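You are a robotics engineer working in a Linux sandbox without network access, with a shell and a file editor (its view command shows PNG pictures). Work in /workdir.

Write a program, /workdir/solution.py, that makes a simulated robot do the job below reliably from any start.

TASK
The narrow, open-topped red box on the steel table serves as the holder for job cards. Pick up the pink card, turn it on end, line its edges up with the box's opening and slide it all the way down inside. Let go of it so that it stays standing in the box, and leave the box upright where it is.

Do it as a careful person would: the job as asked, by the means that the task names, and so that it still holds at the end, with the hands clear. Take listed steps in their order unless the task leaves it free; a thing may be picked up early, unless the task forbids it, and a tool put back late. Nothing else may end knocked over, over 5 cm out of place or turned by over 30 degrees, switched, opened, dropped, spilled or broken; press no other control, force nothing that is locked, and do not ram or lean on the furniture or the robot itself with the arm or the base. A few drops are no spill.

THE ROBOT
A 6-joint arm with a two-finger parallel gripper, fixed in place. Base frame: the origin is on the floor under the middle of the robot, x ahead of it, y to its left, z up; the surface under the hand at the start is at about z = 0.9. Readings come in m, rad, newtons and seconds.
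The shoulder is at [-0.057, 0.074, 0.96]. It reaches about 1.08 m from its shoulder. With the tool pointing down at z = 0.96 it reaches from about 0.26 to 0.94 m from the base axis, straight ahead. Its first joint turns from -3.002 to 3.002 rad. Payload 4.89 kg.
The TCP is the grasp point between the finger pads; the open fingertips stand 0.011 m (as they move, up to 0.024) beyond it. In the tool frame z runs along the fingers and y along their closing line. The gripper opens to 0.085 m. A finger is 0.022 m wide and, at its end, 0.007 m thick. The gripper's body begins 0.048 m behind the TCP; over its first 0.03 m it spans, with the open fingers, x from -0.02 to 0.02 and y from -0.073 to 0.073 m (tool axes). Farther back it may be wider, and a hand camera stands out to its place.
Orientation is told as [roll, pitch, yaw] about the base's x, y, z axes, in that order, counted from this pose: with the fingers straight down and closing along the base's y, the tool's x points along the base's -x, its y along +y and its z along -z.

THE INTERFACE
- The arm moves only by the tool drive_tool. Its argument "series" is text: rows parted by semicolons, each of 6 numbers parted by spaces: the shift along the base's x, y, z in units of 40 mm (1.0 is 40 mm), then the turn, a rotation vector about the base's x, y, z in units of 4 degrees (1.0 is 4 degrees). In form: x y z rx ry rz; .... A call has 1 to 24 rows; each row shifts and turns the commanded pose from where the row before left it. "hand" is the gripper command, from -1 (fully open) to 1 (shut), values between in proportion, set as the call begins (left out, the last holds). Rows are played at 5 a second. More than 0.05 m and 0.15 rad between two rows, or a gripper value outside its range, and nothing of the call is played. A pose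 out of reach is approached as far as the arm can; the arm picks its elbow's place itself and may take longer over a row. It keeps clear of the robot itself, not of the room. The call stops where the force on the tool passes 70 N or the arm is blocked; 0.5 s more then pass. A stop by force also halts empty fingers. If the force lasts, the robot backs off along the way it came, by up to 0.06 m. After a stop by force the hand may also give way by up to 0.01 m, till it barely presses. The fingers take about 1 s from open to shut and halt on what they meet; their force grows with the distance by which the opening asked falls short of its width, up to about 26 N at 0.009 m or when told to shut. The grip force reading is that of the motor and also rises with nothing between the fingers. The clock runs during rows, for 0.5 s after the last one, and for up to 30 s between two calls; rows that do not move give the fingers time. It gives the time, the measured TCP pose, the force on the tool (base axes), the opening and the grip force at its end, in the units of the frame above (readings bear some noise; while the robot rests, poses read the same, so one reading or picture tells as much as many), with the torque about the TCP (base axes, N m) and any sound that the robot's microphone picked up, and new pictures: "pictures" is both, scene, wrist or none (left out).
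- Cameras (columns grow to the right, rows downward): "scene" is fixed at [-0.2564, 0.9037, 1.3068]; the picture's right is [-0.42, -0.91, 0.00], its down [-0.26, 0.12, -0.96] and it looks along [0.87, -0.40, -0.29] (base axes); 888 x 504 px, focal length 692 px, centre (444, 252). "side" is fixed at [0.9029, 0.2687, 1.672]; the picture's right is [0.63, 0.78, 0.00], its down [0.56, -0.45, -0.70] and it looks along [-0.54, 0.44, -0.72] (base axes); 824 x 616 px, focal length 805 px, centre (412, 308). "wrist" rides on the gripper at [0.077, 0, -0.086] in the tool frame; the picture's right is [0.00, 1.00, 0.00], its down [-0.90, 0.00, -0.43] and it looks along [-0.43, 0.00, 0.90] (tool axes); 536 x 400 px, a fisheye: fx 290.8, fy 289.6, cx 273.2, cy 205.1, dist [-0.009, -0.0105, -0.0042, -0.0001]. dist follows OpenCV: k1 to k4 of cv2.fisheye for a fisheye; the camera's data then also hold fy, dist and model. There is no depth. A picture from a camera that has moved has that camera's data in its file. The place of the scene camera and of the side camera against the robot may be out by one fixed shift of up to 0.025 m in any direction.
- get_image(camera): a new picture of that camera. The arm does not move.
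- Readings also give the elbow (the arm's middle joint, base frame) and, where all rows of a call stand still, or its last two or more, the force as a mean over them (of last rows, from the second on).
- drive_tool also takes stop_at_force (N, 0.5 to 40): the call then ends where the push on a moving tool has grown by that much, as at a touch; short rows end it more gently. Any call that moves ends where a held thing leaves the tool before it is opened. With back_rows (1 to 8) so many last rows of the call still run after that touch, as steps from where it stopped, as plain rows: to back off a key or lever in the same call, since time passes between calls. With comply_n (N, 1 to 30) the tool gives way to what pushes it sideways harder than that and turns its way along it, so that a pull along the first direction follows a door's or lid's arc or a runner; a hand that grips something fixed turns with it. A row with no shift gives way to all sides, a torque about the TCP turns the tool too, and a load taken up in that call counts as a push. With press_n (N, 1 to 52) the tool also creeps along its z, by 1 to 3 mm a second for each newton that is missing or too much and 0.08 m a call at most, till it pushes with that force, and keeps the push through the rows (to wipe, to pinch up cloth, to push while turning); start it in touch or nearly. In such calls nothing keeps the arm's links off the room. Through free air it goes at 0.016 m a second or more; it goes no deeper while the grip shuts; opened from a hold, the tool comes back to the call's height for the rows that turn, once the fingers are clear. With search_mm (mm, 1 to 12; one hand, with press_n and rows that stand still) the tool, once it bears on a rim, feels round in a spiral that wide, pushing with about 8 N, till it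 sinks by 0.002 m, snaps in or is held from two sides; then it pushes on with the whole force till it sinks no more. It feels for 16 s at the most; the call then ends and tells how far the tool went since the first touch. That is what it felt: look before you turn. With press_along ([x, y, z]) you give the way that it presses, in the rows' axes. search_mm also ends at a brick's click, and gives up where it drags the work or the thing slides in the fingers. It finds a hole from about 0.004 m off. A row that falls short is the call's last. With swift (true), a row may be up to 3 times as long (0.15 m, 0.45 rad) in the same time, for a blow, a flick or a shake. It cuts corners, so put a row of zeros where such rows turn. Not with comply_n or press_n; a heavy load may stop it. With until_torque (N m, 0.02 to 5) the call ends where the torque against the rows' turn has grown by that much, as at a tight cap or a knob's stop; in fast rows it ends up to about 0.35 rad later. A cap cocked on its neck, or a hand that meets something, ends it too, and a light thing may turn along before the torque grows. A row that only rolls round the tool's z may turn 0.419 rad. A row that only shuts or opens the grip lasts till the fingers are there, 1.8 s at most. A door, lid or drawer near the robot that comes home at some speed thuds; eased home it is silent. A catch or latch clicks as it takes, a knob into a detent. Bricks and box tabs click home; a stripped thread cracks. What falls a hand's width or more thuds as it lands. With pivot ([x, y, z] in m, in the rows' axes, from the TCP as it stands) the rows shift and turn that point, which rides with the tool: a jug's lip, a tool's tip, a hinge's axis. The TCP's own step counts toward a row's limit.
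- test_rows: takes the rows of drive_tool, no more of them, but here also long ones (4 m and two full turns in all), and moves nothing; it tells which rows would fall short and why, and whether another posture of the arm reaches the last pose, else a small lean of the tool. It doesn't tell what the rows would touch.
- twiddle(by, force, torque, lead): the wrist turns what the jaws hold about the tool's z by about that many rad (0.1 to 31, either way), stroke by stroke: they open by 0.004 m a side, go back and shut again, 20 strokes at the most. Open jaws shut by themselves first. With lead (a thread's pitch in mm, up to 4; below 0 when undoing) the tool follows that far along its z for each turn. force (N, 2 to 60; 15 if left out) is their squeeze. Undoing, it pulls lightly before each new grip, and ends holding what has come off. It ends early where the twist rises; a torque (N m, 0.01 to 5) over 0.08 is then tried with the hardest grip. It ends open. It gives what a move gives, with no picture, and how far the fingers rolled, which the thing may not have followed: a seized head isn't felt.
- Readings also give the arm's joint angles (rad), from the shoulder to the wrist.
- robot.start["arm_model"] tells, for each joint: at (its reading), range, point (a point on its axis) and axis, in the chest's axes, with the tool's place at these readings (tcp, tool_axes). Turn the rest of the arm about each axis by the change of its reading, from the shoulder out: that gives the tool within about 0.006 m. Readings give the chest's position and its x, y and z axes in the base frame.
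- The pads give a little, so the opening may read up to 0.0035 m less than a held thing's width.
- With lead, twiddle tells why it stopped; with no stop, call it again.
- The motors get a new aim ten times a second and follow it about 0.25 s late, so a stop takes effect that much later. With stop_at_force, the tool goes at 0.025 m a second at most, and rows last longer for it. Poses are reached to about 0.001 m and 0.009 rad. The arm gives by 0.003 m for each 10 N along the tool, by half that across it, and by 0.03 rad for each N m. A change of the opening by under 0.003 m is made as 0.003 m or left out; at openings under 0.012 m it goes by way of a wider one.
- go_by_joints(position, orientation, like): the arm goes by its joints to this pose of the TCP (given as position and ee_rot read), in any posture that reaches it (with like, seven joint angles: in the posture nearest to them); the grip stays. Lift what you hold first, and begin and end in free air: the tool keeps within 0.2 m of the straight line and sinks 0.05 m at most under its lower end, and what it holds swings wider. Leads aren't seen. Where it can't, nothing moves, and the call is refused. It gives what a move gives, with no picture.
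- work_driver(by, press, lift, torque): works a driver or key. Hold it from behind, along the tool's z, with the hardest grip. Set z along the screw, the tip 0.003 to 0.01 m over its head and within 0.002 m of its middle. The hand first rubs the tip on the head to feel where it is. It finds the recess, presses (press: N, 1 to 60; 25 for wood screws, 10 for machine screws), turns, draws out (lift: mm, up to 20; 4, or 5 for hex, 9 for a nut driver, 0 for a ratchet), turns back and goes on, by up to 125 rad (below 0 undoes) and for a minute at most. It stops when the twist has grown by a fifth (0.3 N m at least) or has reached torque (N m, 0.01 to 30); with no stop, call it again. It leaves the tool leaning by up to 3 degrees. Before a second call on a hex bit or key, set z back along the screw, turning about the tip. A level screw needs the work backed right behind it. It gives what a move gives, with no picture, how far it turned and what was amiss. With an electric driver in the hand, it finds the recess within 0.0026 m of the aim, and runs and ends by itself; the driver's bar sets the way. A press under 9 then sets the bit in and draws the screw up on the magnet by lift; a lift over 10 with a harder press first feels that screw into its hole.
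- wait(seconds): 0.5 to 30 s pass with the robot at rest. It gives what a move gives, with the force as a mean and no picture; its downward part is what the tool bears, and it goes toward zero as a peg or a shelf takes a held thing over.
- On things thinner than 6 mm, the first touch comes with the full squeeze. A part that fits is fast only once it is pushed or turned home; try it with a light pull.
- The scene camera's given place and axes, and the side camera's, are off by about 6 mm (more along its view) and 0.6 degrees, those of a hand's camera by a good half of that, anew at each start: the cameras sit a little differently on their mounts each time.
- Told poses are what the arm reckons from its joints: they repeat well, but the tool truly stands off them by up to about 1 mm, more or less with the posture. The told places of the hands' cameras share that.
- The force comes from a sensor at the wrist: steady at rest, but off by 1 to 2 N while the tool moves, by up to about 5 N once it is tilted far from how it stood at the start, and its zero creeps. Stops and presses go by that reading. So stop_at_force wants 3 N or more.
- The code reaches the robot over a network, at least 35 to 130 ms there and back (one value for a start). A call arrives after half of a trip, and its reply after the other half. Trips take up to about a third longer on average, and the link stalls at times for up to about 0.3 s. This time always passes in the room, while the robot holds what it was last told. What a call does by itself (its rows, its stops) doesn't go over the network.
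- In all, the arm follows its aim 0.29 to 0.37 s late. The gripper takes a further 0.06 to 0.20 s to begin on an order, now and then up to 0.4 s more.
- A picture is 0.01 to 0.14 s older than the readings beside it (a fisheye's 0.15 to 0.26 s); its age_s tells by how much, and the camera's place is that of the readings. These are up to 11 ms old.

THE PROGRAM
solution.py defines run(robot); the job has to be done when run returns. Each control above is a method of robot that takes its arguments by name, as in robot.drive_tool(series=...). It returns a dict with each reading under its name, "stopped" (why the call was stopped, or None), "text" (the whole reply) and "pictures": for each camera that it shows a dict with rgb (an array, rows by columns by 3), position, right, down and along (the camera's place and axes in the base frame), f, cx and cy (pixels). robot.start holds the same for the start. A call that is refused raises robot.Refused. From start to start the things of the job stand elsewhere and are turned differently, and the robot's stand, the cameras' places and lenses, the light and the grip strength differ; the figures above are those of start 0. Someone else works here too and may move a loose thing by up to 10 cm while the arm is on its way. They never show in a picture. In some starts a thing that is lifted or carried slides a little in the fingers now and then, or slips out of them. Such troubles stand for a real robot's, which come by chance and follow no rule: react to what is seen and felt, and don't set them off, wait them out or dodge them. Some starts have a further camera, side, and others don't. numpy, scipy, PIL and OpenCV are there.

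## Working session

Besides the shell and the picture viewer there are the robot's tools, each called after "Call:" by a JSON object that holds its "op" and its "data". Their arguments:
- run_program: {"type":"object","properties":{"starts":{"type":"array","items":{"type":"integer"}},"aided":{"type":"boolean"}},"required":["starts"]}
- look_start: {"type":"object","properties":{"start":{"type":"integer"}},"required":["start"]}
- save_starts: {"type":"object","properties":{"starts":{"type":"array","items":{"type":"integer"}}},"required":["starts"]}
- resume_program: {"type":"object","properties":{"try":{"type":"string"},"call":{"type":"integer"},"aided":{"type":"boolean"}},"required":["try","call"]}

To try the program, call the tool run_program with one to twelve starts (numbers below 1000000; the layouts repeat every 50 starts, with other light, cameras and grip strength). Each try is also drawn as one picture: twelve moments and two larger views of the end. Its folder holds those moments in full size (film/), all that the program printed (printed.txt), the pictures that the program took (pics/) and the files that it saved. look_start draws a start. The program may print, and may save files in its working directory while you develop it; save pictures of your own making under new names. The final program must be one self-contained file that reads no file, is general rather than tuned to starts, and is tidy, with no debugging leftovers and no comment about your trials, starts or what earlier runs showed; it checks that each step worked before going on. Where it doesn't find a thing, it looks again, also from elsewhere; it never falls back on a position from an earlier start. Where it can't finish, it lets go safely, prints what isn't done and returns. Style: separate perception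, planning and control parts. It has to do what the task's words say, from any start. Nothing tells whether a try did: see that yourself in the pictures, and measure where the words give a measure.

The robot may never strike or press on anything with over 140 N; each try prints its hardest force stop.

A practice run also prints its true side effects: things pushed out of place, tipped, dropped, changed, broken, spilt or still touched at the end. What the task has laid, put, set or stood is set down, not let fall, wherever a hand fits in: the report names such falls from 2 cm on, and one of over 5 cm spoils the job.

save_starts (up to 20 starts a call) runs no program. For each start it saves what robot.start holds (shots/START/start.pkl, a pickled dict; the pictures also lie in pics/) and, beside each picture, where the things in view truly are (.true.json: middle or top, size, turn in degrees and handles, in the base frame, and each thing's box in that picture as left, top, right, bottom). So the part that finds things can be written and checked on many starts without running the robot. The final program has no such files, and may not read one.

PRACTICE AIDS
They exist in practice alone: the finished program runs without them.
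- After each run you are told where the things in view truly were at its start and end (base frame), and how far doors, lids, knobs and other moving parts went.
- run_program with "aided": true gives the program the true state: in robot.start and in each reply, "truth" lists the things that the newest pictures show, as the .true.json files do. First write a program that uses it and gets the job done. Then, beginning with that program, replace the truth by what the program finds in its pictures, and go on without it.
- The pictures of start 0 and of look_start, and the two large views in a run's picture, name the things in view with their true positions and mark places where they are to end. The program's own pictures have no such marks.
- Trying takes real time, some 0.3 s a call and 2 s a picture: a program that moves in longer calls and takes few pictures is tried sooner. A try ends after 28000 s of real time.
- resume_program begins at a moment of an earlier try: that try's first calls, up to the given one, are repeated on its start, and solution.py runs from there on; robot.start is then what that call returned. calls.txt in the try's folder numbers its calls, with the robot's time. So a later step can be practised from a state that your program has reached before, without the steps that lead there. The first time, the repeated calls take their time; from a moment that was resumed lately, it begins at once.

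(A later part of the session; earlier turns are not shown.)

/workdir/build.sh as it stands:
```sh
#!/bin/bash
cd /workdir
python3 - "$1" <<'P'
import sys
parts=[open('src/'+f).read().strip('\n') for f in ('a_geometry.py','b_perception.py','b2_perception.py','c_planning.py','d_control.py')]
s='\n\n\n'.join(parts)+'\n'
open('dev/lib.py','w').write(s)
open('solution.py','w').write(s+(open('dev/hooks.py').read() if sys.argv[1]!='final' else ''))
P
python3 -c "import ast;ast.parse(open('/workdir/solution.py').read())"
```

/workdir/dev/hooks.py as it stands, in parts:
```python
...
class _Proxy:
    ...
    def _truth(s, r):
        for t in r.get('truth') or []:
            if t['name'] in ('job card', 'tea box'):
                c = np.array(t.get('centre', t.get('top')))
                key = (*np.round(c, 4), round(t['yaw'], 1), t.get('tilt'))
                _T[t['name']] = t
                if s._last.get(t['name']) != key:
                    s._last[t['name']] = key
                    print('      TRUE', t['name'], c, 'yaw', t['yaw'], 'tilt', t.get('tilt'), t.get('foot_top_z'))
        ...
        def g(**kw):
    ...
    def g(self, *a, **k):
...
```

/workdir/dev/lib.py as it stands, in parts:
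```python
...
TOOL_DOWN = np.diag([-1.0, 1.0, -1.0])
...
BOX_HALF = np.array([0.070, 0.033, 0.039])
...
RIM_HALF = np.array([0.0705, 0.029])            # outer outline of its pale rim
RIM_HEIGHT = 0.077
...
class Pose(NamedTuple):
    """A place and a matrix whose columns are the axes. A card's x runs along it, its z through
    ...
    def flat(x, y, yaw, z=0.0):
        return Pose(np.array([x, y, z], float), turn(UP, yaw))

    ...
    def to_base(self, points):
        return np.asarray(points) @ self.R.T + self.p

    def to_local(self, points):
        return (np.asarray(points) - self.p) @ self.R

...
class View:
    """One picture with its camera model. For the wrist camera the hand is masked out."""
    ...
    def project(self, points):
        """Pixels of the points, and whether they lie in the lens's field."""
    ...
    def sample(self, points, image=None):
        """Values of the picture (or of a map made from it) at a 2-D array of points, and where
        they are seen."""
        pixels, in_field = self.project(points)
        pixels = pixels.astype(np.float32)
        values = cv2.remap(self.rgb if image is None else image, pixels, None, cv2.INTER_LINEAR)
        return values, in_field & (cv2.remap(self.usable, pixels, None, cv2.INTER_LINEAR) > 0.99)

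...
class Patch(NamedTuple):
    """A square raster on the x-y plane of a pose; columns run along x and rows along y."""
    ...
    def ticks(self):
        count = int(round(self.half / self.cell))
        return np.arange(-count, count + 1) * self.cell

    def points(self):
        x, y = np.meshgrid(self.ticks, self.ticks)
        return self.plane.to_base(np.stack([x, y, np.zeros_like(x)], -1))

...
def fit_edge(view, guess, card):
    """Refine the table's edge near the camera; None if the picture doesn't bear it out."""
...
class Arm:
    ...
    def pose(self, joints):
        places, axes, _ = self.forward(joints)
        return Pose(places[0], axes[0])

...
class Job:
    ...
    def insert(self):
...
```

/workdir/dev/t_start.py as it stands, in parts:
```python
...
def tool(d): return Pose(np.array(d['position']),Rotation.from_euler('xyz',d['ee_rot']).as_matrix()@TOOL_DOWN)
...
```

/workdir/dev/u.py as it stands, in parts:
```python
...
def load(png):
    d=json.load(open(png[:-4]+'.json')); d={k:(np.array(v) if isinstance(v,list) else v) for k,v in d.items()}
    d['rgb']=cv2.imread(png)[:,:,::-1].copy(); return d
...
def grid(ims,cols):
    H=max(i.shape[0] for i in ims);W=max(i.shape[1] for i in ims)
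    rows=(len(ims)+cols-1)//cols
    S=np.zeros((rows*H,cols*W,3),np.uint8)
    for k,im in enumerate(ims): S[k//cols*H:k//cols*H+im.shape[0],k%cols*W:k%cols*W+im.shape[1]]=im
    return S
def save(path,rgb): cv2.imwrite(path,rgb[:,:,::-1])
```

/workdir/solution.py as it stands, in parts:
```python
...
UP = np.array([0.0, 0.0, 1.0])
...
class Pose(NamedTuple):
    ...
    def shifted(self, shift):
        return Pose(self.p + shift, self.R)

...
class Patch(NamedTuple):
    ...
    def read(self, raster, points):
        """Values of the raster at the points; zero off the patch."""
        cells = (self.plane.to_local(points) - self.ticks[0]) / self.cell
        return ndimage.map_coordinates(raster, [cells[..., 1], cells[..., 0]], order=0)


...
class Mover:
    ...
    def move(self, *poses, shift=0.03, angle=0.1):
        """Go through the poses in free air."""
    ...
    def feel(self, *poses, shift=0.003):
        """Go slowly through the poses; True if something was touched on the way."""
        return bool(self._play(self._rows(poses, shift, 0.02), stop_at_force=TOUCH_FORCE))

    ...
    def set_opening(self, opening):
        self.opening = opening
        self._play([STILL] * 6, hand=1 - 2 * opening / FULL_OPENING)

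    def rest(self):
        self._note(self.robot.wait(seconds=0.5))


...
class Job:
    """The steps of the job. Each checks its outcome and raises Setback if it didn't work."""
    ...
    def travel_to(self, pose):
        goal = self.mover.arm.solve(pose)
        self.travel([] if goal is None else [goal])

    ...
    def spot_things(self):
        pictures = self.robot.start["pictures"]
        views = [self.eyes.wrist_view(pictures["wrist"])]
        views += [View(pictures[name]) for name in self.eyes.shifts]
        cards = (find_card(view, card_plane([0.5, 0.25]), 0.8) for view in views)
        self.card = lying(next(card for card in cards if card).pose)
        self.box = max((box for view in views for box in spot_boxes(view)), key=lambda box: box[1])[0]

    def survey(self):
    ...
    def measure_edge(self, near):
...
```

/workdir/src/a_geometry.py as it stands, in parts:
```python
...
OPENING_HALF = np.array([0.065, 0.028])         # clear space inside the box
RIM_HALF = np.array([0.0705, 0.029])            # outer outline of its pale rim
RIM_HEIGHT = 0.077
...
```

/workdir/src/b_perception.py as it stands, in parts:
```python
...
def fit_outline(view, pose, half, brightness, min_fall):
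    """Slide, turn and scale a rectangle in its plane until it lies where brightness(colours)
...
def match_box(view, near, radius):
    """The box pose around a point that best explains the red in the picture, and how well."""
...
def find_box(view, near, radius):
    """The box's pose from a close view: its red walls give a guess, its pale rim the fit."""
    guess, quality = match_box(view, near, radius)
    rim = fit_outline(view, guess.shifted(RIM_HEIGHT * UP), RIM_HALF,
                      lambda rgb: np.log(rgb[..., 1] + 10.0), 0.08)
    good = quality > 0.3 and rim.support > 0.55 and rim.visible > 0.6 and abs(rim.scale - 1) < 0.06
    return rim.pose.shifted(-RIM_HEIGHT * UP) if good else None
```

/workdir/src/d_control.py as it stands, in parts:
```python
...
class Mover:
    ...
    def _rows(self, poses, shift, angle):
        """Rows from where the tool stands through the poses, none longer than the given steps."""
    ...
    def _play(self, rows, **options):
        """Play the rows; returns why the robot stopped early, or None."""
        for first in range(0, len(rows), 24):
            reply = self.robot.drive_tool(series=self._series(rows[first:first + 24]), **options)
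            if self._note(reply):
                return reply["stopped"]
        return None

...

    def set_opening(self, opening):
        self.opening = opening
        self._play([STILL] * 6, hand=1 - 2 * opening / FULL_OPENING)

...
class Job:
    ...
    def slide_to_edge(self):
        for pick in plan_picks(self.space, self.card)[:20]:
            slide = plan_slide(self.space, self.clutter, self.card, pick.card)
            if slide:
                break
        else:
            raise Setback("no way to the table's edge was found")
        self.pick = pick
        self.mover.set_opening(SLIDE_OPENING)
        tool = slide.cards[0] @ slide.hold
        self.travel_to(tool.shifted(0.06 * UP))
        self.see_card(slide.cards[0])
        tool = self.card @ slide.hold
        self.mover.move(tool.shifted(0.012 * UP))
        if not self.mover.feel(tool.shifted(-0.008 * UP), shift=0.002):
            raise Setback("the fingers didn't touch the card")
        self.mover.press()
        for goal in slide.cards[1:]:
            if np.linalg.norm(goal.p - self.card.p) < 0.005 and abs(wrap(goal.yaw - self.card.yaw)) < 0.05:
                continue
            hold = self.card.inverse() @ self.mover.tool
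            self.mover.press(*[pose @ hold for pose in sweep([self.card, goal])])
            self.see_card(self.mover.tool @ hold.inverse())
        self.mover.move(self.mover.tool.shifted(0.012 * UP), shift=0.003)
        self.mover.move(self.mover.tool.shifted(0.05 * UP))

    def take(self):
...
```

View /tmp/a.png

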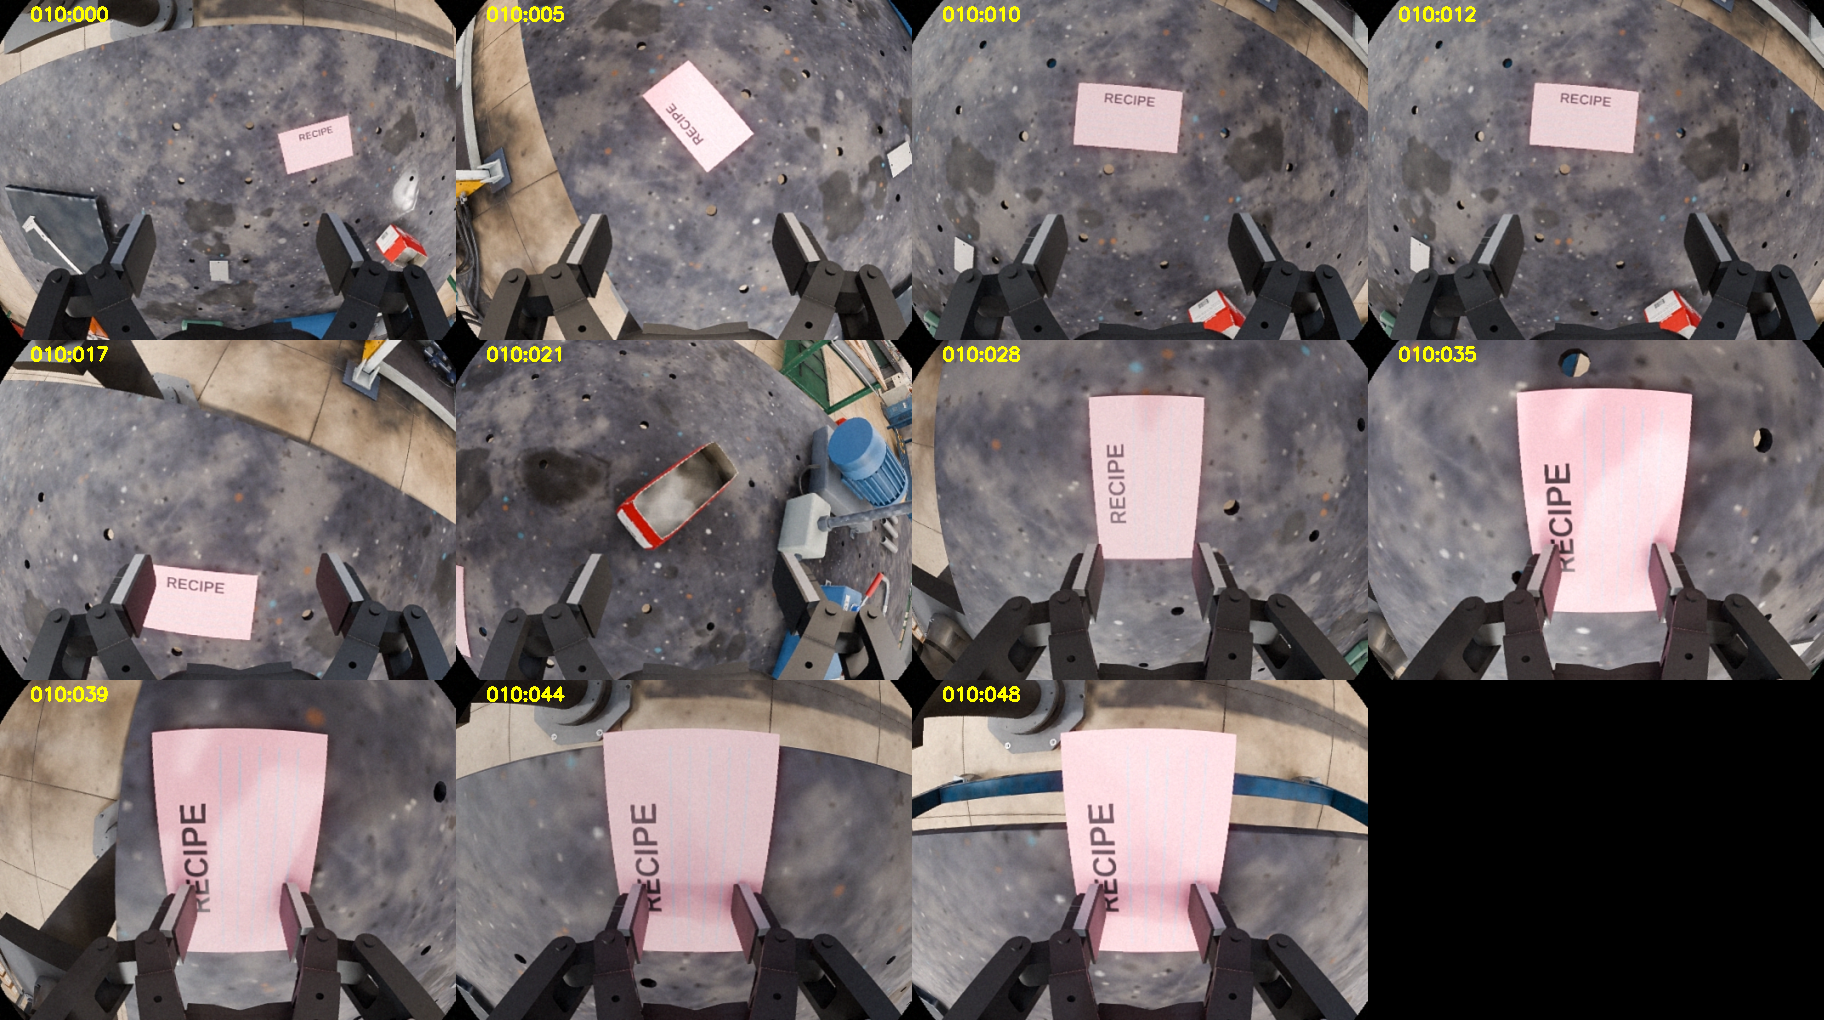

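```bash
cd /workdir; ls runs/010*/; cat > dev/lg.py <<'E'
import sys,glob,pickle; sys.path.insert(0,'/workdir/dev')
from u import *
from lib import *
def tool_of(st): return Pose(np.array(st['position']),Rotation.from_euler('xyz',st['ee_rot']).as_matrix()@TOOL_DOWN)
def log(run):
    d=glob.glob('/workdir/runs/%03d_*'%int(run))[0]
    L=pickle.load(open((glob.glob(d+'/log.pkl')+glob.glob(d+'/*/log.pkl'))[0],'rb'))
    for e in L['log']:
        e['pic']['rgb']=cv2.imdecode(e['pic']['rgb'],1); e['tool']=tool_of(e['state'])
        e['job']={k:(None if v is None else Pose(*v)) for k,v in e['job'].items()}
        if e['cam']=='wrist':
            R=View(e['pic']).pose.R; e['view']=View(e['pic'],R@e['werr'],e['tool'],e['state']['gripper_width'])
        else: e['view']=View(e['pic'])
        e['T']={}
        for t in e['truth'] or []: e['T'][t['name']]=t
    return L['log'],L['start']
def tpose(t,z): return Pose.flat(*t.get('centre',t.get('top'))[:2],np.radians(t['yaw']),z)
def draw(im,view,pts,col=(0,255,0),sc=1):
    px,ok=view.project(np.asarray(pts))
    for p,o in zip(px.reshape(-1,2),ok.reshape(-1)):
        if o and abs(p).max()<5000: cv2.circle(im,(int(round(p[0]*sc*16)),int(round(p[1]*sc*16))),12,col,-1,cv2.LINE_AA,4)
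def rect(P,half,n=12):
    c=np.array([[-1,-1,0],[1,-1,0],[1,1,0],[-1,1,0],[-1,-1,0]])*[half[0],half[1],0]
    return P.to_base(np.vstack([np.linspace(a,b,n) for a,b in zip(c,c[1:])]))
E
cat > /tmp/t.py <<'E'
import sys; sys.path.insert(0,'/workdir/dev')
from lg import *
L,S=log(10); ims=[]
for e in L:
    if e['n'] in (4,14,36,39):
        v=e['view']; P=Patch(Pose.flat(0.3,0.55,0,0.9),0.3,0.0013); c,s=v.sample(P.points()); im=(c*s[...,None]).astype(np.uint8).copy()
        E=L[-1]['job']['edge']
        for y in np.arange(-0.3,0.3,0.02):
            q=(P.plane.to_local(E.to_base([0,y,0]))-P.ticks[0])/P.cell; cv2.circle(im,(int(round(q[0])),int(round(q[1]))),1,(0,255,0),-1)
        ims.append(im); f=fit_edge(v,E,e['job']['card']); print(e['n'],v.pose.p,f and (f.p,np.degrees(f.yaw)))
save('/tmp/a.png',grid(ims,4))
E
python3 /tmp/t.py
```

```text
calls.txt
film
film.png
log.pkl
pics
printed.txt
solution.py
4 [0.3923 0.4935 1.2014] (array([0.2359, 0.4857, 0.9   ]), np.float64(2.776644485151922))
14 [0.3283 0.5595 1.1504] (array([0.2313, 0.5546, 0.9   ]), np.float64(2.8576553287062096))
36 [0.2367 0.4651 1.0086] (array([0.2356, 0.465 , 0.9   ]), np.float64(2.815371754816804))
39 [0.1961 0.4649 1.009 ] (array([0.2321, 0.4667, 0.9   ]), np.float64(2.8169917029236786))
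```

View /tmp/a.png

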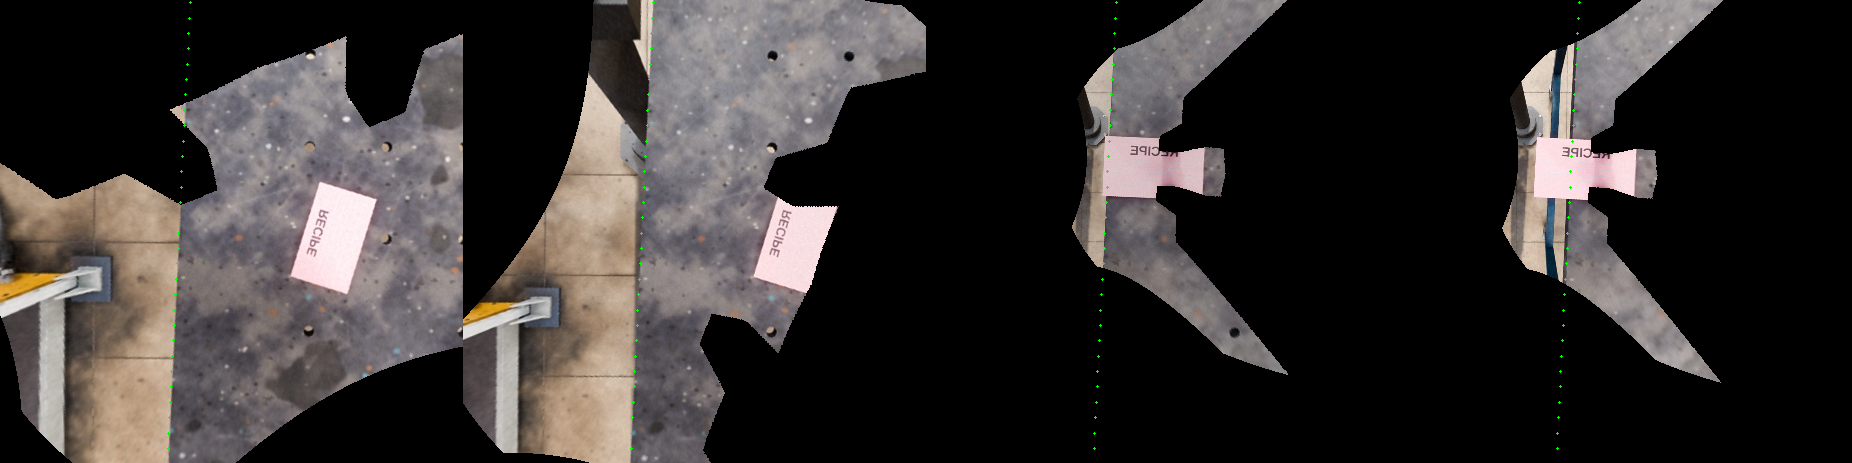

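```bash
cd /workdir; ./build.sh dev; cat >> solution.py <<'E'

def _probe(self):
    self.spot_things(); self.survey()
    m=self.mover; m.set_opening(0.0)
    for y in (0.7,0.5,0.35):
        c=self.edge.to_base([0,self.edge.to_local([0.23,y,0.9])[1],0]); self.measure_edge(c)
        c=self.edge.to_base([0,self.edge.to_local([0.23,y,0.9])[1],0])
        P=Pose(c+[-0.035,0,0.024-0.008],self.edge.R@TOOL_DOWN)
        try:
            self.travel_to(P.shifted(0.06*UP)); m.move(P,shift=0.01)
        except Setback as e: print(e); continue
        m.feel(P.shifted([0.04,0,0]),shift=0.001); m.rest()
        print('PROBE',y,'contact depth',self.edge.to_local(m.tool.p)+[0.011,0,0],m.force)
        m.move(P,P.shifted(0.07*UP),shift=0.01)
Job.attempt=_probe
_JOB[0]=None
E
python3 - <<'E'
p='/workdir/dev/hooks.py'; s=open(p).read()
s=s.replace("key = (*np.round(c, 4), round(t['yaw'], 1), t.get('tilt'))","key = (*np.round(c[:2 if t['name'] == 'tea box' else 3], 4), round(t['yaw'], 1), t.get('tilt') or 0)")
open(p,'w').write(s)
E
```

```text
(no output)
```

Call:
{"op": "run_program", "data": {"starts": [50], "aided": true}}

```text
start 50: the program ran to its end; ended at 67 s after 41 calls; force stops 0; side effects: none; picture: runs/011_start50/film.png
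truly, at the start (base frame, m): job card middle [0.431, 0.558, 0.901], turned 107.0 degrees; tea box top [0.676, 0.827, 0.903], turned 62.0 degrees
truly, at the end (base frame, m): job card middle [0.431, 0.558, 0.901], turned 107.0 degrees; tea box top [0.676, 0.827, 0.903], turned 62.0 degrees; type plate middle [0.728, 0.38, 0.902], turned 0.0 degrees
6, 0.7023, 1.0397] F [-0.9, -0.1, -0.7] w 0.0 27.2  
      TRUE tea box [0.676 0.827 0.903] yaw 62.0 tilt None None
      TRUE tea box [0.676 0.827 0.939] yaw 62.0 tilt 0 [0.9, 0.978]
      TRUE tea box [0.676 0.827 0.903] yaw 62.0 tilt None None
      TRUE tea box [0.676 0.827 0.939] yaw 62.0 tilt 0 [0.9, 0.978]
    #19 picture wrist
      TRUE tea box [0.676 0.827 0.903] yaw 62.0 tilt None None
      TRUE tea box [0.676 0.827 0.939] yaw 62.0 tilt 0 [0.9, 0.978]
< measure_edge cpu 0.1 | card err 0.9 -0.1 mm 0.3 deg | box err -2.0 -0.0 mm -3.4 deg | edge 0.2191 0.62 depth 0.2189 | werr [-0.4569  0.1892]
      TRUE tea box [0.676 0.827 0.903] yaw 62.0 tilt None None
      TRUE tea box [0.676 0.827 0.939] yaw 62.0 tilt 0 [0.9, 0.978]
    #21 t25.7 rows7  [0.1764, 0.7003, 0.9767] F [0.0, 0.2, 0.0] w 0.0 27.0  
      TRUE tea box [0.676 0.827 0.903] yaw 62.0 tilt None None
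    #22 t28.0 rows8  [0.1762, 0.6998, 0.9158] F [0.2, -0.5, 0.4] w 0.0 27.7  
    #23 t33.5 rows24 {'stop_at_force': 4.0} [0.2006, 0.6992, 0.9155] F [-0.6, 0.4, 0.0] w 0.0 27.1  
    #24 t37.7 rows17 {'stop_at_force': 4.0} [0.2144, 0.6996, 0.9155] F [-1.2, 0.0, -0.7] w 0.0 27.8 stopped in row 17: the force on the tool changed by as much as was asked; the commanded pose now lies on the row's line, as far along as the tool got 
PROBE 0.7 contact depth [0.0139 0.0014 0.0155] [-0.7 -0.3 -0.7]
    #26 t42.2 rows14  [0.1765, 0.6999, 0.9861] F [-0.1, 0.1, -0.5] w 0.0 27.2  
> measure_edge
    #28 t45.0 rows9  [0.3362, 0.5017, 1.04] F [-0.8, 0.0, -0.9] w 0.0 27.5  
    #30 picture wrist
< measure_edge cpu 0.1 | card err 0.9 -0.1 mm 0.3 deg | box err -2.0 -0.0 mm -3.4 deg | edge 0.2132 0.93 depth 0.2277 | werr [-0.4569  0.1892]
    #32 t48.1 rows6  [0.1701, 0.4995, 0.9756] F [0.1, -0.1, -0.1] w 0.0 27.8  
    #33 t50.2 rows7  [0.1703, 0.4995, 0.916] F [-0.5, 0.5, 0.1] w 0.0 27.2  
    #34 t55.7 rows24 {'stop_at_force': 4.0} [0.1939, 0.4995, 0.9161] F [-0.4, 0.1, -0.1] w 0.0 27.4  
    #35 t59.5 rows16 {'stop_at_force': 4.0} [0.2101, 0.4995, 0.9162] F [-0.6, 0.2, -0.2] w 0.0 27.7  
PROBE 0.5 contact depth [0.0159 0.0003 0.0162] [-0.4  0.3 -0.1]
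    #37 t64.1 rows14  [0.1704, 0.4992, 0.9854] F [-0.2, -0.1, -0.6] w 0.0 27.3  
> measure_edge
    #39 t66.3 rows7  [0.33, 0.3523, 1.0402] F [-0.7, 0.7, -0.7] w 0.0 27.4  
    #41 picture wrist
< measure_edge cpu 0.1 | card err 0.9 -0.1 mm 0.3 deg | box err -2.0 -0.0 mm -3.4 deg | edge 0.2055 0.83 depth 0.2345 | werr [-0.4569  0.1892]
no clear route was found
```

```bash
cd /workdir; grep -v "tea box" runs/011*/printed.txt | head -24 | cut -c1-200; cat > /tmp/t.py <<'E'
import sys; sys.path.insert(0,'/workdir/dev')
from lg import *
L,S=log(11); ims=[]
for e in L:
    if e['n'] in (14,19,30,41):
        v=e['view']; P=Patch(Pose.flat(0.3,0.55,0,0.9),0.3,0.0013); c,s=v.sample(P.points()); im=(c*s[...,None]).astype(np.uint8).copy()
        E=e['job']['edge'];f=fit_edge(v,E,e['job']['card']); print(e['n'],v.pose.p,E.p,np.degrees(E.yaw),f and (f.p,np.degrees(f.yaw)))
        for y in np.arange(-0.3,0.3,0.02):
            q=(P.plane.to_local(f.to_base([0,y,0]))-P.ticks[0])/P.cell; cv2.circle(im,(int(round(q[0])),int(round(q[1]))),1,(0,255,0),-1)
        ims.append(im)
save('/tmp/a.png',grid(ims,4))
E
python3 /tmp/t.py
```

```text
      TRUE job card [0.431 0.558 0.901] yaw 107.0 tilt 0 [0.9, 0.902]
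> spot_things
< spot_things cpu 1.2 | card err -0.8 0.6 mm 0.2 deg | box err -2.0 -0.0 mm -3.4 deg | edge -  | werr [0. 0.]
> survey
    #2 t6.1 rows20  [0.3807, 0.4631, 1.0907] F [0.0, 1.5, 0.5] w 0.0852 0.0  
    #4 picture wrist
    #6 t12.1 rows20  [0.4921, 0.5893, 1.0993] F [-0.9, -0.7, -0.2] w 0.0852 0.1  
    #8 picture wrist
    #10 picture wrist
>> measure_edge
    #12 t16.4 rows6  [0.357, 0.5739, 1.0401] F [-0.1, -0.6, -0.7] w 0.0852 0.0  
    #14 picture wrist
<< measure_edge cpu 0.1 | card err 0.9 -0.1 mm 0.3 deg | box err -2.0 -0.0 mm -3.4 deg | edge 0.2423 1.68 depth 0.2057 | werr [-0.4569  0.1892]
< survey cpu 0.5 | card err 0.9 -0.1 mm 0.3 deg | box err -2.0 -0.0 mm -3.4 deg | edge 0.2423 1.68 depth 0.2057 | werr [-0.4569  0.1892]
    #15 t20.7 rows6 {'hand': 1.0} [0.3568, 0.5735, 1.0401] F [-0.6, -0.4, -0.2] w 0.0 26.7  
> measure_edge
    #17 t22.4 rows5  [0.3446, 0.7023, 1.0397] F [-0.9, -0.1, -0.7] w 0.0 27.2  
    #19 picture wrist
< measure_edge cpu 0.1 | card err 0.9 -0.1 mm 0.3 deg | box err -2.0 -0.0 mm -3.4 deg | edge 0.2191 0.62 depth 0.2189 | werr [-0.4569  0.1892]
    #21 t25.7 rows7  [0.1764, 0.7003, 0.9767] F [0.0, 0.2, 0.0] w 0.0 27.0  
    #22 t28.0 rows8  [0.1762, 0.6998, 0.9158] F [0.2, -0.5, 0.4] w 0.0 27.7  
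    #23 t33.5 rows24 {'stop_at_force': 4.0} [0.2006, 0.6992, 0.9155] F [-0.6, 0.4, 0.0] w 0.0 27.1  
    #24 t37.7 rows17 {'stop_at_force': 4.0} [0.2144, 0.6996, 0.9155] F [-1.2, 0.0, -0.7] w 0.0 27.8 stopped in row 17: the force on the tool changed by as much as was asked; the commanded pose now lie
PROBE 0.7 contact depth [0.0139 0.0014 0.0155] [-0.7 -0.3 -0.7]
14 [0.3274 0.5593 1.1503] [0.2792 0.0208 0.9   ] 4.250607397628796 (array([0.2263, 0.5519, 0.9   ]), np.float64(1.677634806134211))
19 [0.3122 0.7011 1.1497] [0.2263 0.5519 0.9   ] 1.6754224729477094 (array([0.2115, 0.6982, 0.9   ]), np.float64(0.6190717683896709))
30 [0.3037 0.5001 1.1502] [0.2115 0.6982 0.9   ] 0.6200380609626412 (array([0.2051, 0.4991, 0.9   ]), np.float64(0.9286855225222942))
41 [0.297  0.3507 1.1505] [0.2051 0.4991 0.9   ] 0.9283203279598864 (array([0.2005, 0.3492, 0.9   ]), np.float64(0.834629328468961))
```

View /tmp/a.png

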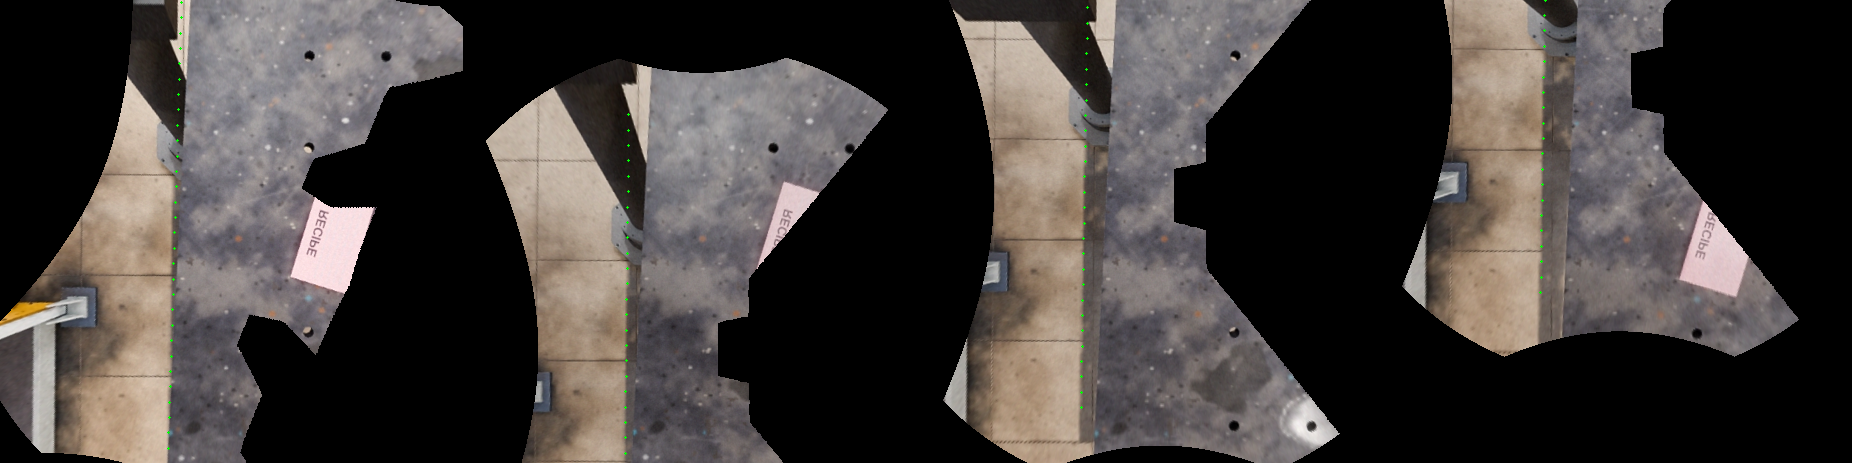

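```bash
cd /workdir; python3 - <<'E'
p='/workdir/src/d_control.py'; s=open(p).read()
s=s.replace('''    def set_opening(self''','''    def lift_off(self):
        """End a press gently. The robot takes the card for a held thing and stops as it stays."""
        self._play(self._rows([self.tool.shifted(0.015 * UP)], 0.003, 0.1))
        self.move(self.tool.shifted(0.05 * UP))

    def set_opening(self''')
s=s.replace('''        self.mover.move(self.mover.tool.shifted(0.012 * UP), shift=0.003)
        self.mover.move(self.mover.tool.shifted(0.05 * UP))
''','''        self.mover.lift_off()
''')
open(p,'w').write(s)
E
./build.sh dev; cat >> solution.py <<'E'
def fit_edge(view, guess, card): return Pose.flat(0.2356,0.465,np.radians(2.82),0.9)
E
```

```text
(no output)
```

Call:
{"op": "run_program", "data": {"starts": [50], "aided": true}}

```text
start 50: the program ran to its end; ended at 23 s after 18 calls; force stops 0; side effects: none; picture: runs/012_start50/film.png
truly, at the start (base frame, m): job card middle [0.431, 0.558, 0.901], turned 107.0 degrees; tea box top [0.676, 0.827, 0.903], turned 62.0 degrees
truly, at the end (base frame, m): job card middle [0.431, 0.558, 0.901], turned 107.0 degrees; tea box top [0.676, 0.827, 0.903], turned 62.0 degrees; tea box middle [0.676, 0.827, 0.939], turned 62.0 degrees; fixture test button middle [0.995, 0.75, 1.02], slid to -0.0 (shut 0.0, open 0.005); fixture power switch middle [0.995, 0.6, 1.024], turned to 0.0 degrees (shut 0.0, open 90.0); type plate middle [0.728, 0.38, 0.902], turned 0.0 degrees
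truly, parts that move: fixture test button slides from 0 (shut) to 5 (open) mm: -0 at the start, -0 to -0 on the way, -0 at the end; fixture power switch turns from 0 (shut) to 90 (open) degrees: 0 at the start, 0 to 0 on the way, 0 at the end
      TRUE job card [0.431 0.558 0.901] yaw 107.0 tilt 0 [0.9, 0.902]
      TRUE tea box [0.676 0.827 0.903] yaw 62.0 tilt None None
> attempt
>> spot_things
<< spot_things cpu 1.3 | card err -0.8 0.6 mm 0.2 deg | box err -2.0 -0.0 mm -3.4 deg | edge -  | werr [0. 0.]
>> survey
    #2 t6.2 rows20  [0.3811, 0.4628, 1.0909] F [0.0, 1.4, 0.5] w 0.0852 0.0  
    #4 picture wrist
    #6 t12.2 rows20  [0.4913, 0.59, 1.0991] F [-0.8, -0.6, -0.1] w 0.0852 0.1  
    #8 picture wrist
    #10 picture wrist
>>> measure_edge
    #12 t16.6 rows6  [0.3572, 0.573, 1.0398] F [-0.2, -0.5, -0.8] w 0.0852 0.0  
    #14 picture wrist
<<< measure_edge cpu 0.1 | card err 0.9 -0.1 mm 0.2 deg | box err -2.0 -0.0 mm -3.4 deg | edge 0.2582 2.82 depth 0.2007 | werr [-0.3959  0.187 ]
<< survey cpu 0.5 | card err 0.9 -0.1 mm 0.2 deg | box err -2.0 -0.0 mm -3.4 deg | edge 0.2582 2.82 depth 0.2007 | werr [-0.3959  0.187 ]
>> measure_box
    #16 t21.5 rows15  [0.6523, 0.7199, 1.1107] F [-0.3, 2.4, 0.0] w 0.0852 0.1  
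    #18 picture wrist
<< measure_box cpu 0.5 | card err 0.9 -0.1 mm 0.2 deg | box err -2.0 -0.0 mm -3.4 deg | edge 0.2582 2.82 depth 0.2007 | werr [-0.3959  0.187 ]
< attempt cpu 2.3 | card err 0.9 -0.1 mm 0.2 deg | box err -2.0 -0.0 mm -3.4 deg | edge 0.2582 2.82 depth 0.2007 | werr [-0.3959  0.187 ]
Not done: the box isn't where it was.
```

```bash
cd /workdir; cat > /tmp/t.py <<'E'
import sys; sys.path.insert(0,'/workdir/dev')
from lg import *
ims=[]
for r in (10,12):
  L,S=log(r)
  for e in L:
    if 'measure_box' in e['step']:
        v=e['view']; g,q=match_box(v,e['job']['box'].p,0.12); T=tpose(e['T']['tea box'],0.9)
        rim=fit_outline(v, g.shifted(RIM_HEIGHT * UP), RIM_HALF,lambda rgb: np.log(rgb[..., 1] + 10.0), 0.08)
        print(g.p-T.p,np.degrees(g.yaw-T.yaw),q,rim.pose.p-T.p,rim[1:])
        im=cv2.resize(e['pic']['rgb'],None,fx=4,fy=4,interpolation=cv2.INTER_CUBIC)
        draw(im,v,rect(T.shifted(RIM_HEIGHT*UP),RIM_HALF),(0,255,0),4); draw(im,v,rect(T,BOX_HALF),(0,255,255),4)
        ims.append(im[400:1100,650:1450])
save('/tmp/a.png',grid(ims,2))
E
python3 /tmp/t.py
```

```text
[0.004 0.003 0.   ] -0.6249012916860258 0.8368145108151338 [0.0014 0.0008 0.077 ] (np.float64(0.8777777777777778), np.float64(1.0), 0.9410074998774315)
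[0.004 0.003 0.   ] -0.6249012916860258 0.8347370748422258 [0.0014 0.0007 0.077 ] (np.float64(0.8555555555555555), np.float64(1.0), 0.9395983053111854)
```

View /tmp/a.png

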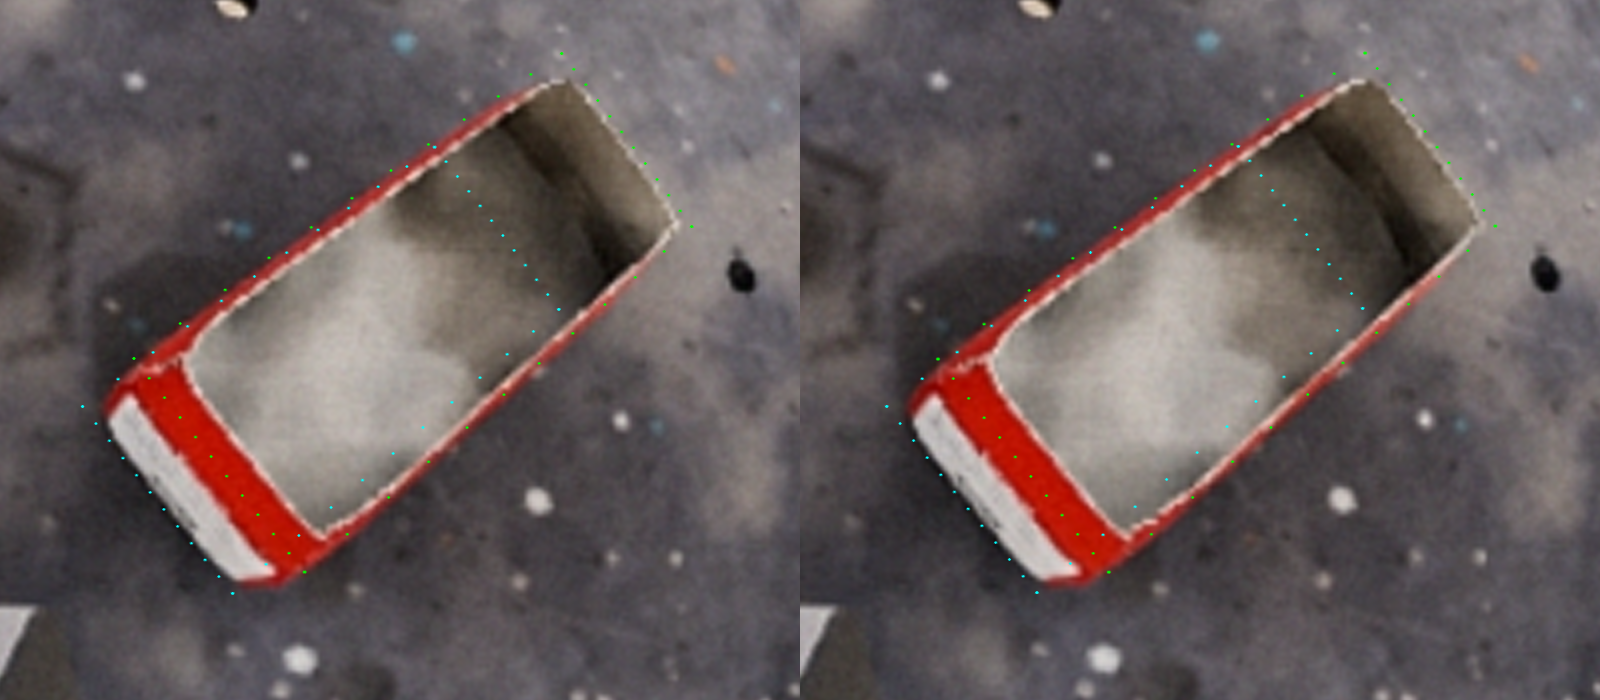

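```bash
cd /workdir; sed -i 's/RIM_HALF = np.array(\[0.0705, 0.029\])  /RIM_HALF = np.array([0.0665, 0.027])  /' src/a_geometry.py; sed -i 's/abs(rim.scale - 1) < 0.06/abs(rim.scale - 1) < 0.08/' src/b_perception.py; ./build.sh dev; cat >> solution.py <<'E'
def fit_edge(view, guess, card): return Pose.flat(0.2356,0.465,np.radians(2.82),0.9)
E
```

```text
(no output)
```

Call:
{"op": "run_program", "data": {"starts": [50], "aided": true}}

```text
start 50: the program ran to its end; ended at 104 s after 72 calls; force stops 0; side effects: none; picture: runs/013_start50/film.png
truly, at the start (base frame, m): job card middle [0.431, 0.558, 0.901], turned 107.0 degrees; tea box top [0.676, 0.827, 0.903], turned 62.0 degrees
truly, at the end (base frame, m): job card middle [0.657, 0.841, 0.965], turned 152.0 degrees; tea box top [0.676, 0.827, 0.903], turned 62.0 degrees; tea box middle [0.676, 0.827, 0.939], turned 62.0 degrees; fixture test button middle [0.995, 0.75, 1.02], slid to -0.0 (shut 0.0, open 0.005); fixture power switch middle [0.995, 0.6, 1.024], turned to 0.0 degrees (shut 0.0, open 90.0); type plate middle [0.728, 0.38, 0.902], turned 0.0 degrees
truly, parts that move: fixture test button slides from 0 (shut) to 5 (open) mm: -0 at the start, -0 to -0 on the way, -0 at the end; fixture power switch turns from 0 (shut) to 90 (open) degrees: 0 at the start, 0 to 0 on the way, 0 at the end

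<<< measure_edge cpu 0.1 | card err 3.7 3.8 mm 0.0 deg | box err 1.4 1.4 mm 0.1 deg | edge 0.2582 2.82 depth 0.0172 | werr [-0.5452  0.174 ]
    #43 t60.8 rows6 {'hand': 0.58} [0.3581, 0.4704, 1.0402] F [-0.7, 0.2, -1.0] w 0.0184 0.1  
    #45 t65.0 rows17  [0.1591, 0.4989, 0.9706] F [5.0, 2.2, -0.9] w 0.0184 0.1  
    #46 t66.9 rows6  [0.1595, 0.4983, 0.9016] F [5.2, 2.5, -0.6] w 0.0184 0.1  
    #47 t71.0 rows17 {'stop_at_force': 4.0} [0.1977, 0.4691, 0.9013] F [5.4, 2.4, -1.1] w 0.0184 0.1  
    #48 t73.8 rows6 {'hand': 1.0} [0.1978, 0.4691, 0.9014] F [5.2, 1.7, -0.1] w 0.0024 31.2  
      TRUE job card [0.249 0.463 0.901] yaw -177.0 tilt 1 [0.899, 0.903]
    #50 picture wrist
    #51 t77.3 rows8  [0.1986, 0.4677, 0.9769] F [5.2, 2.4, -1.0] w 0.0024 30.6  
      TRUE job card [0.25  0.462 0.977] yaw -177.0 tilt 1 [0.975, 0.979]
    #53 picture wrist
<< take cpu 0.2 | card - | box err 1.4 1.4 mm 0.1 deg | edge 0.2582 2.82  | werr [-0.5452  0.174 ]
>> insert
    #55 t84.5 rows24  [0.4733, 0.7326, 1.129] F [0.0, 0.3, 0.1] w 0.0024 30.6  
      TRUE job card [0.466 0.691 1.097] yaw 79.0 tilt 97 [1.035, 1.159]
    #56 t87.8 rows13  [0.6615, 0.8274, 1.1209] F [1.1, 4.9, 0.2] w 0.0024 31.7  
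      TRUE job card [0.67  0.834 1.068] yaw 152.0 tilt 97 [1.005, 1.132]
      TRUE job card [0.67  0.834 1.069] yaw 152.0 tilt 97 [1.005, 1.132]
    #58 picture wrist
    #59 picture scene
    #60 picture side
    #61 t94.5 rows24 {'stop_at_force': 4.0} [0.6545, 0.8308, 1.0276] F [1.2, 4.5, 0.3] w 0.0024 30.6  
      TRUE job card [0.663 0.837 0.975] yaw 152.0 tilt 97 [0.912, 1.038]
    #62 t96.1 rows6 {'stop_at_force': 4.0} [0.6536, 0.8314, 1.0189] F [1.7, 5.0, 1.1] w 0.0024 30.6 stopped in row 5: the force on the tool changed by as much as was asked; the commanded pose now lies on the row's line, as far along as the tool got 
      TRUE job card [0.662 0.838 0.966] yaw 152.0 tilt 97 [0.903, 1.029]
    #64 picture wrist
    #65 picture scene
    #66 picture side
    #67 t99.8 rows6 {'hand': -0.06} [0.6536, 0.8313, 1.0189] F [1.1, 4.6, 0.0] w 0.0448 0.1  
      TRUE job card [0.657 0.841 0.965] yaw 152.0 tilt 103 [0.903, 1.027]
    #68 t102.5 rows10  [0.6125, 0.7666, 1.0737] F [1.5, 5.0, -0.3] w 0.0448 0.1  
    #70 picture wrist
    #71 picture scene
    #72 picture side
<< insert cpu 0.6 | card - | box err 1.4 1.4 mm 0.1 deg | edge 0.2582 2.82  | werr [-0.5452  0.174 ]
< attempt cpu 4.1 | card - | box err 1.4 1.4 mm 0.1 deg | edge 0.2582 2.82  | werr [-0.5452  0.174 ]
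```

View /workdir/runs/013_start50/film.png

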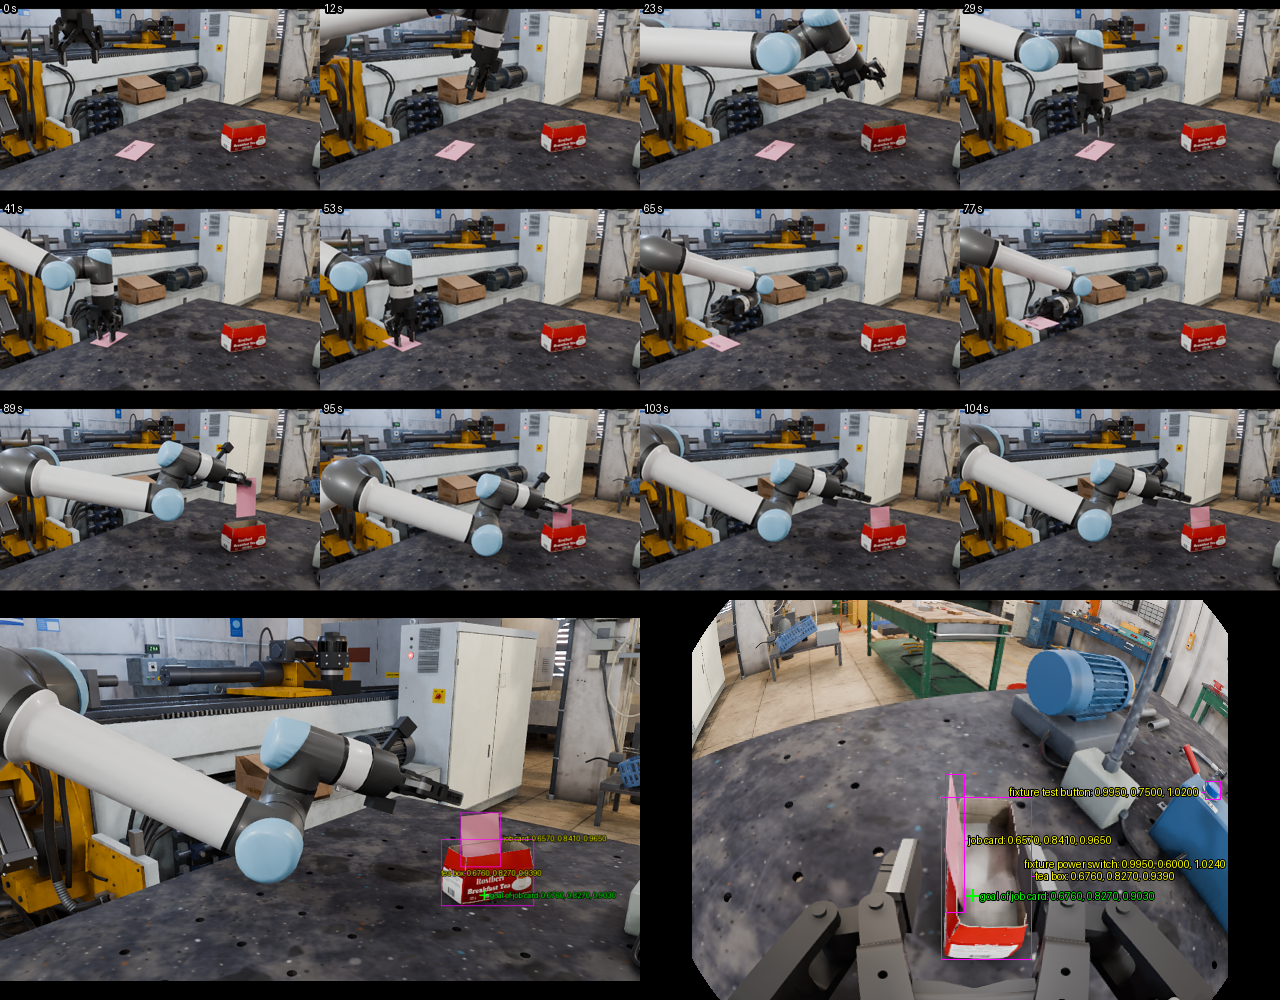

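```bash
cd /workdir; grep -v "tea box" runs/013*/printed.txt | sed -n '48,64p' | cut -c1-200; cat > /tmp/t.py <<'E'
import sys; sys.path.insert(0,'/workdir/dev')
from lg import *
L,S=log(13)
ims=[cv2.resize(e['pic']['rgb'],None,fx=1.1,fy=1.1) for e in L if e['cam']=='wrist' and e['n']>=42]
save('/tmp/a.png',grid(ims,3))
E
python3 /tmp/t.py
```

```text
    #36 picture wrist
<<< see_card cpu 0.0 | card err 1.7 -0.2 mm 0.0 deg | box err 1.4 1.4 mm 0.1 deg | edge 0.2582 2.82 depth 0.0172 | werr [-0.5452  0.174 ]
    #37 t53.8 rows6  [0.2708, 0.4679, 0.9279] F [0.2, -0.1, 0.1] w 0.0396 0.1 stopped in row 5: the held thing left the tool; the commanded pose is now the measured one 
      TRUE job card [0.249 0.463 0.901] yaw -177.0 tilt 0 [0.9, 0.903]
    #38 t55.1 rows3  [0.2705, 0.4677, 0.9779] F [-0.5, 0.2, -0.4] w 0.0484 0.1  
<< slide_to_edge cpu 0.9 | card err 3.7 3.8 mm 0.0 deg | box err 1.4 1.4 mm 0.1 deg | edge 0.2582 2.82 depth 0.0172 | werr [-0.5452  0.174 ]
>> take
>>> measure_edge
    #40 t57.4 rows7  [0.3582, 0.4704, 1.0403] F [-0.6, 0.3, -0.7] w 0.0484 0.1  
    #42 picture wrist
<<< measure_edge cpu 0.1 | card err 3.7 3.8 mm 0.0 deg | box err 1.4 1.4 mm 0.1 deg | edge 0.2582 2.82 depth 0.0172 | werr [-0.5452  0.174 ]
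    #43 t60.8 rows6 {'hand': 0.58} [0.3581, 0.4704, 1.0402] F [-0.7, 0.2, -1.0] w 0.0184 0.1  
    #45 t65.0 rows17  [0.1591, 0.4989, 0.9706] F [5.0, 2.2, -0.9] w 0.0184 0.1  
    #46 t66.9 rows6  [0.1595, 0.4983, 0.9016] F [5.2, 2.5, -0.6] w 0.0184 0.1  
    #47 t71.0 rows17 {'stop_at_force': 4.0} [0.1977, 0.4691, 0.9013] F [5.4, 2.4, -1.1] w 0.0184 0.1  
    #48 t73.8 rows6 {'hand': 1.0} [0.1978, 0.4691, 0.9014] F [5.2, 1.7, -0.1] w 0.0024 31.2  
      TRUE job card [0.249 0.463 0.901] yaw -177.0 tilt 1 [0.899, 0.903]
```

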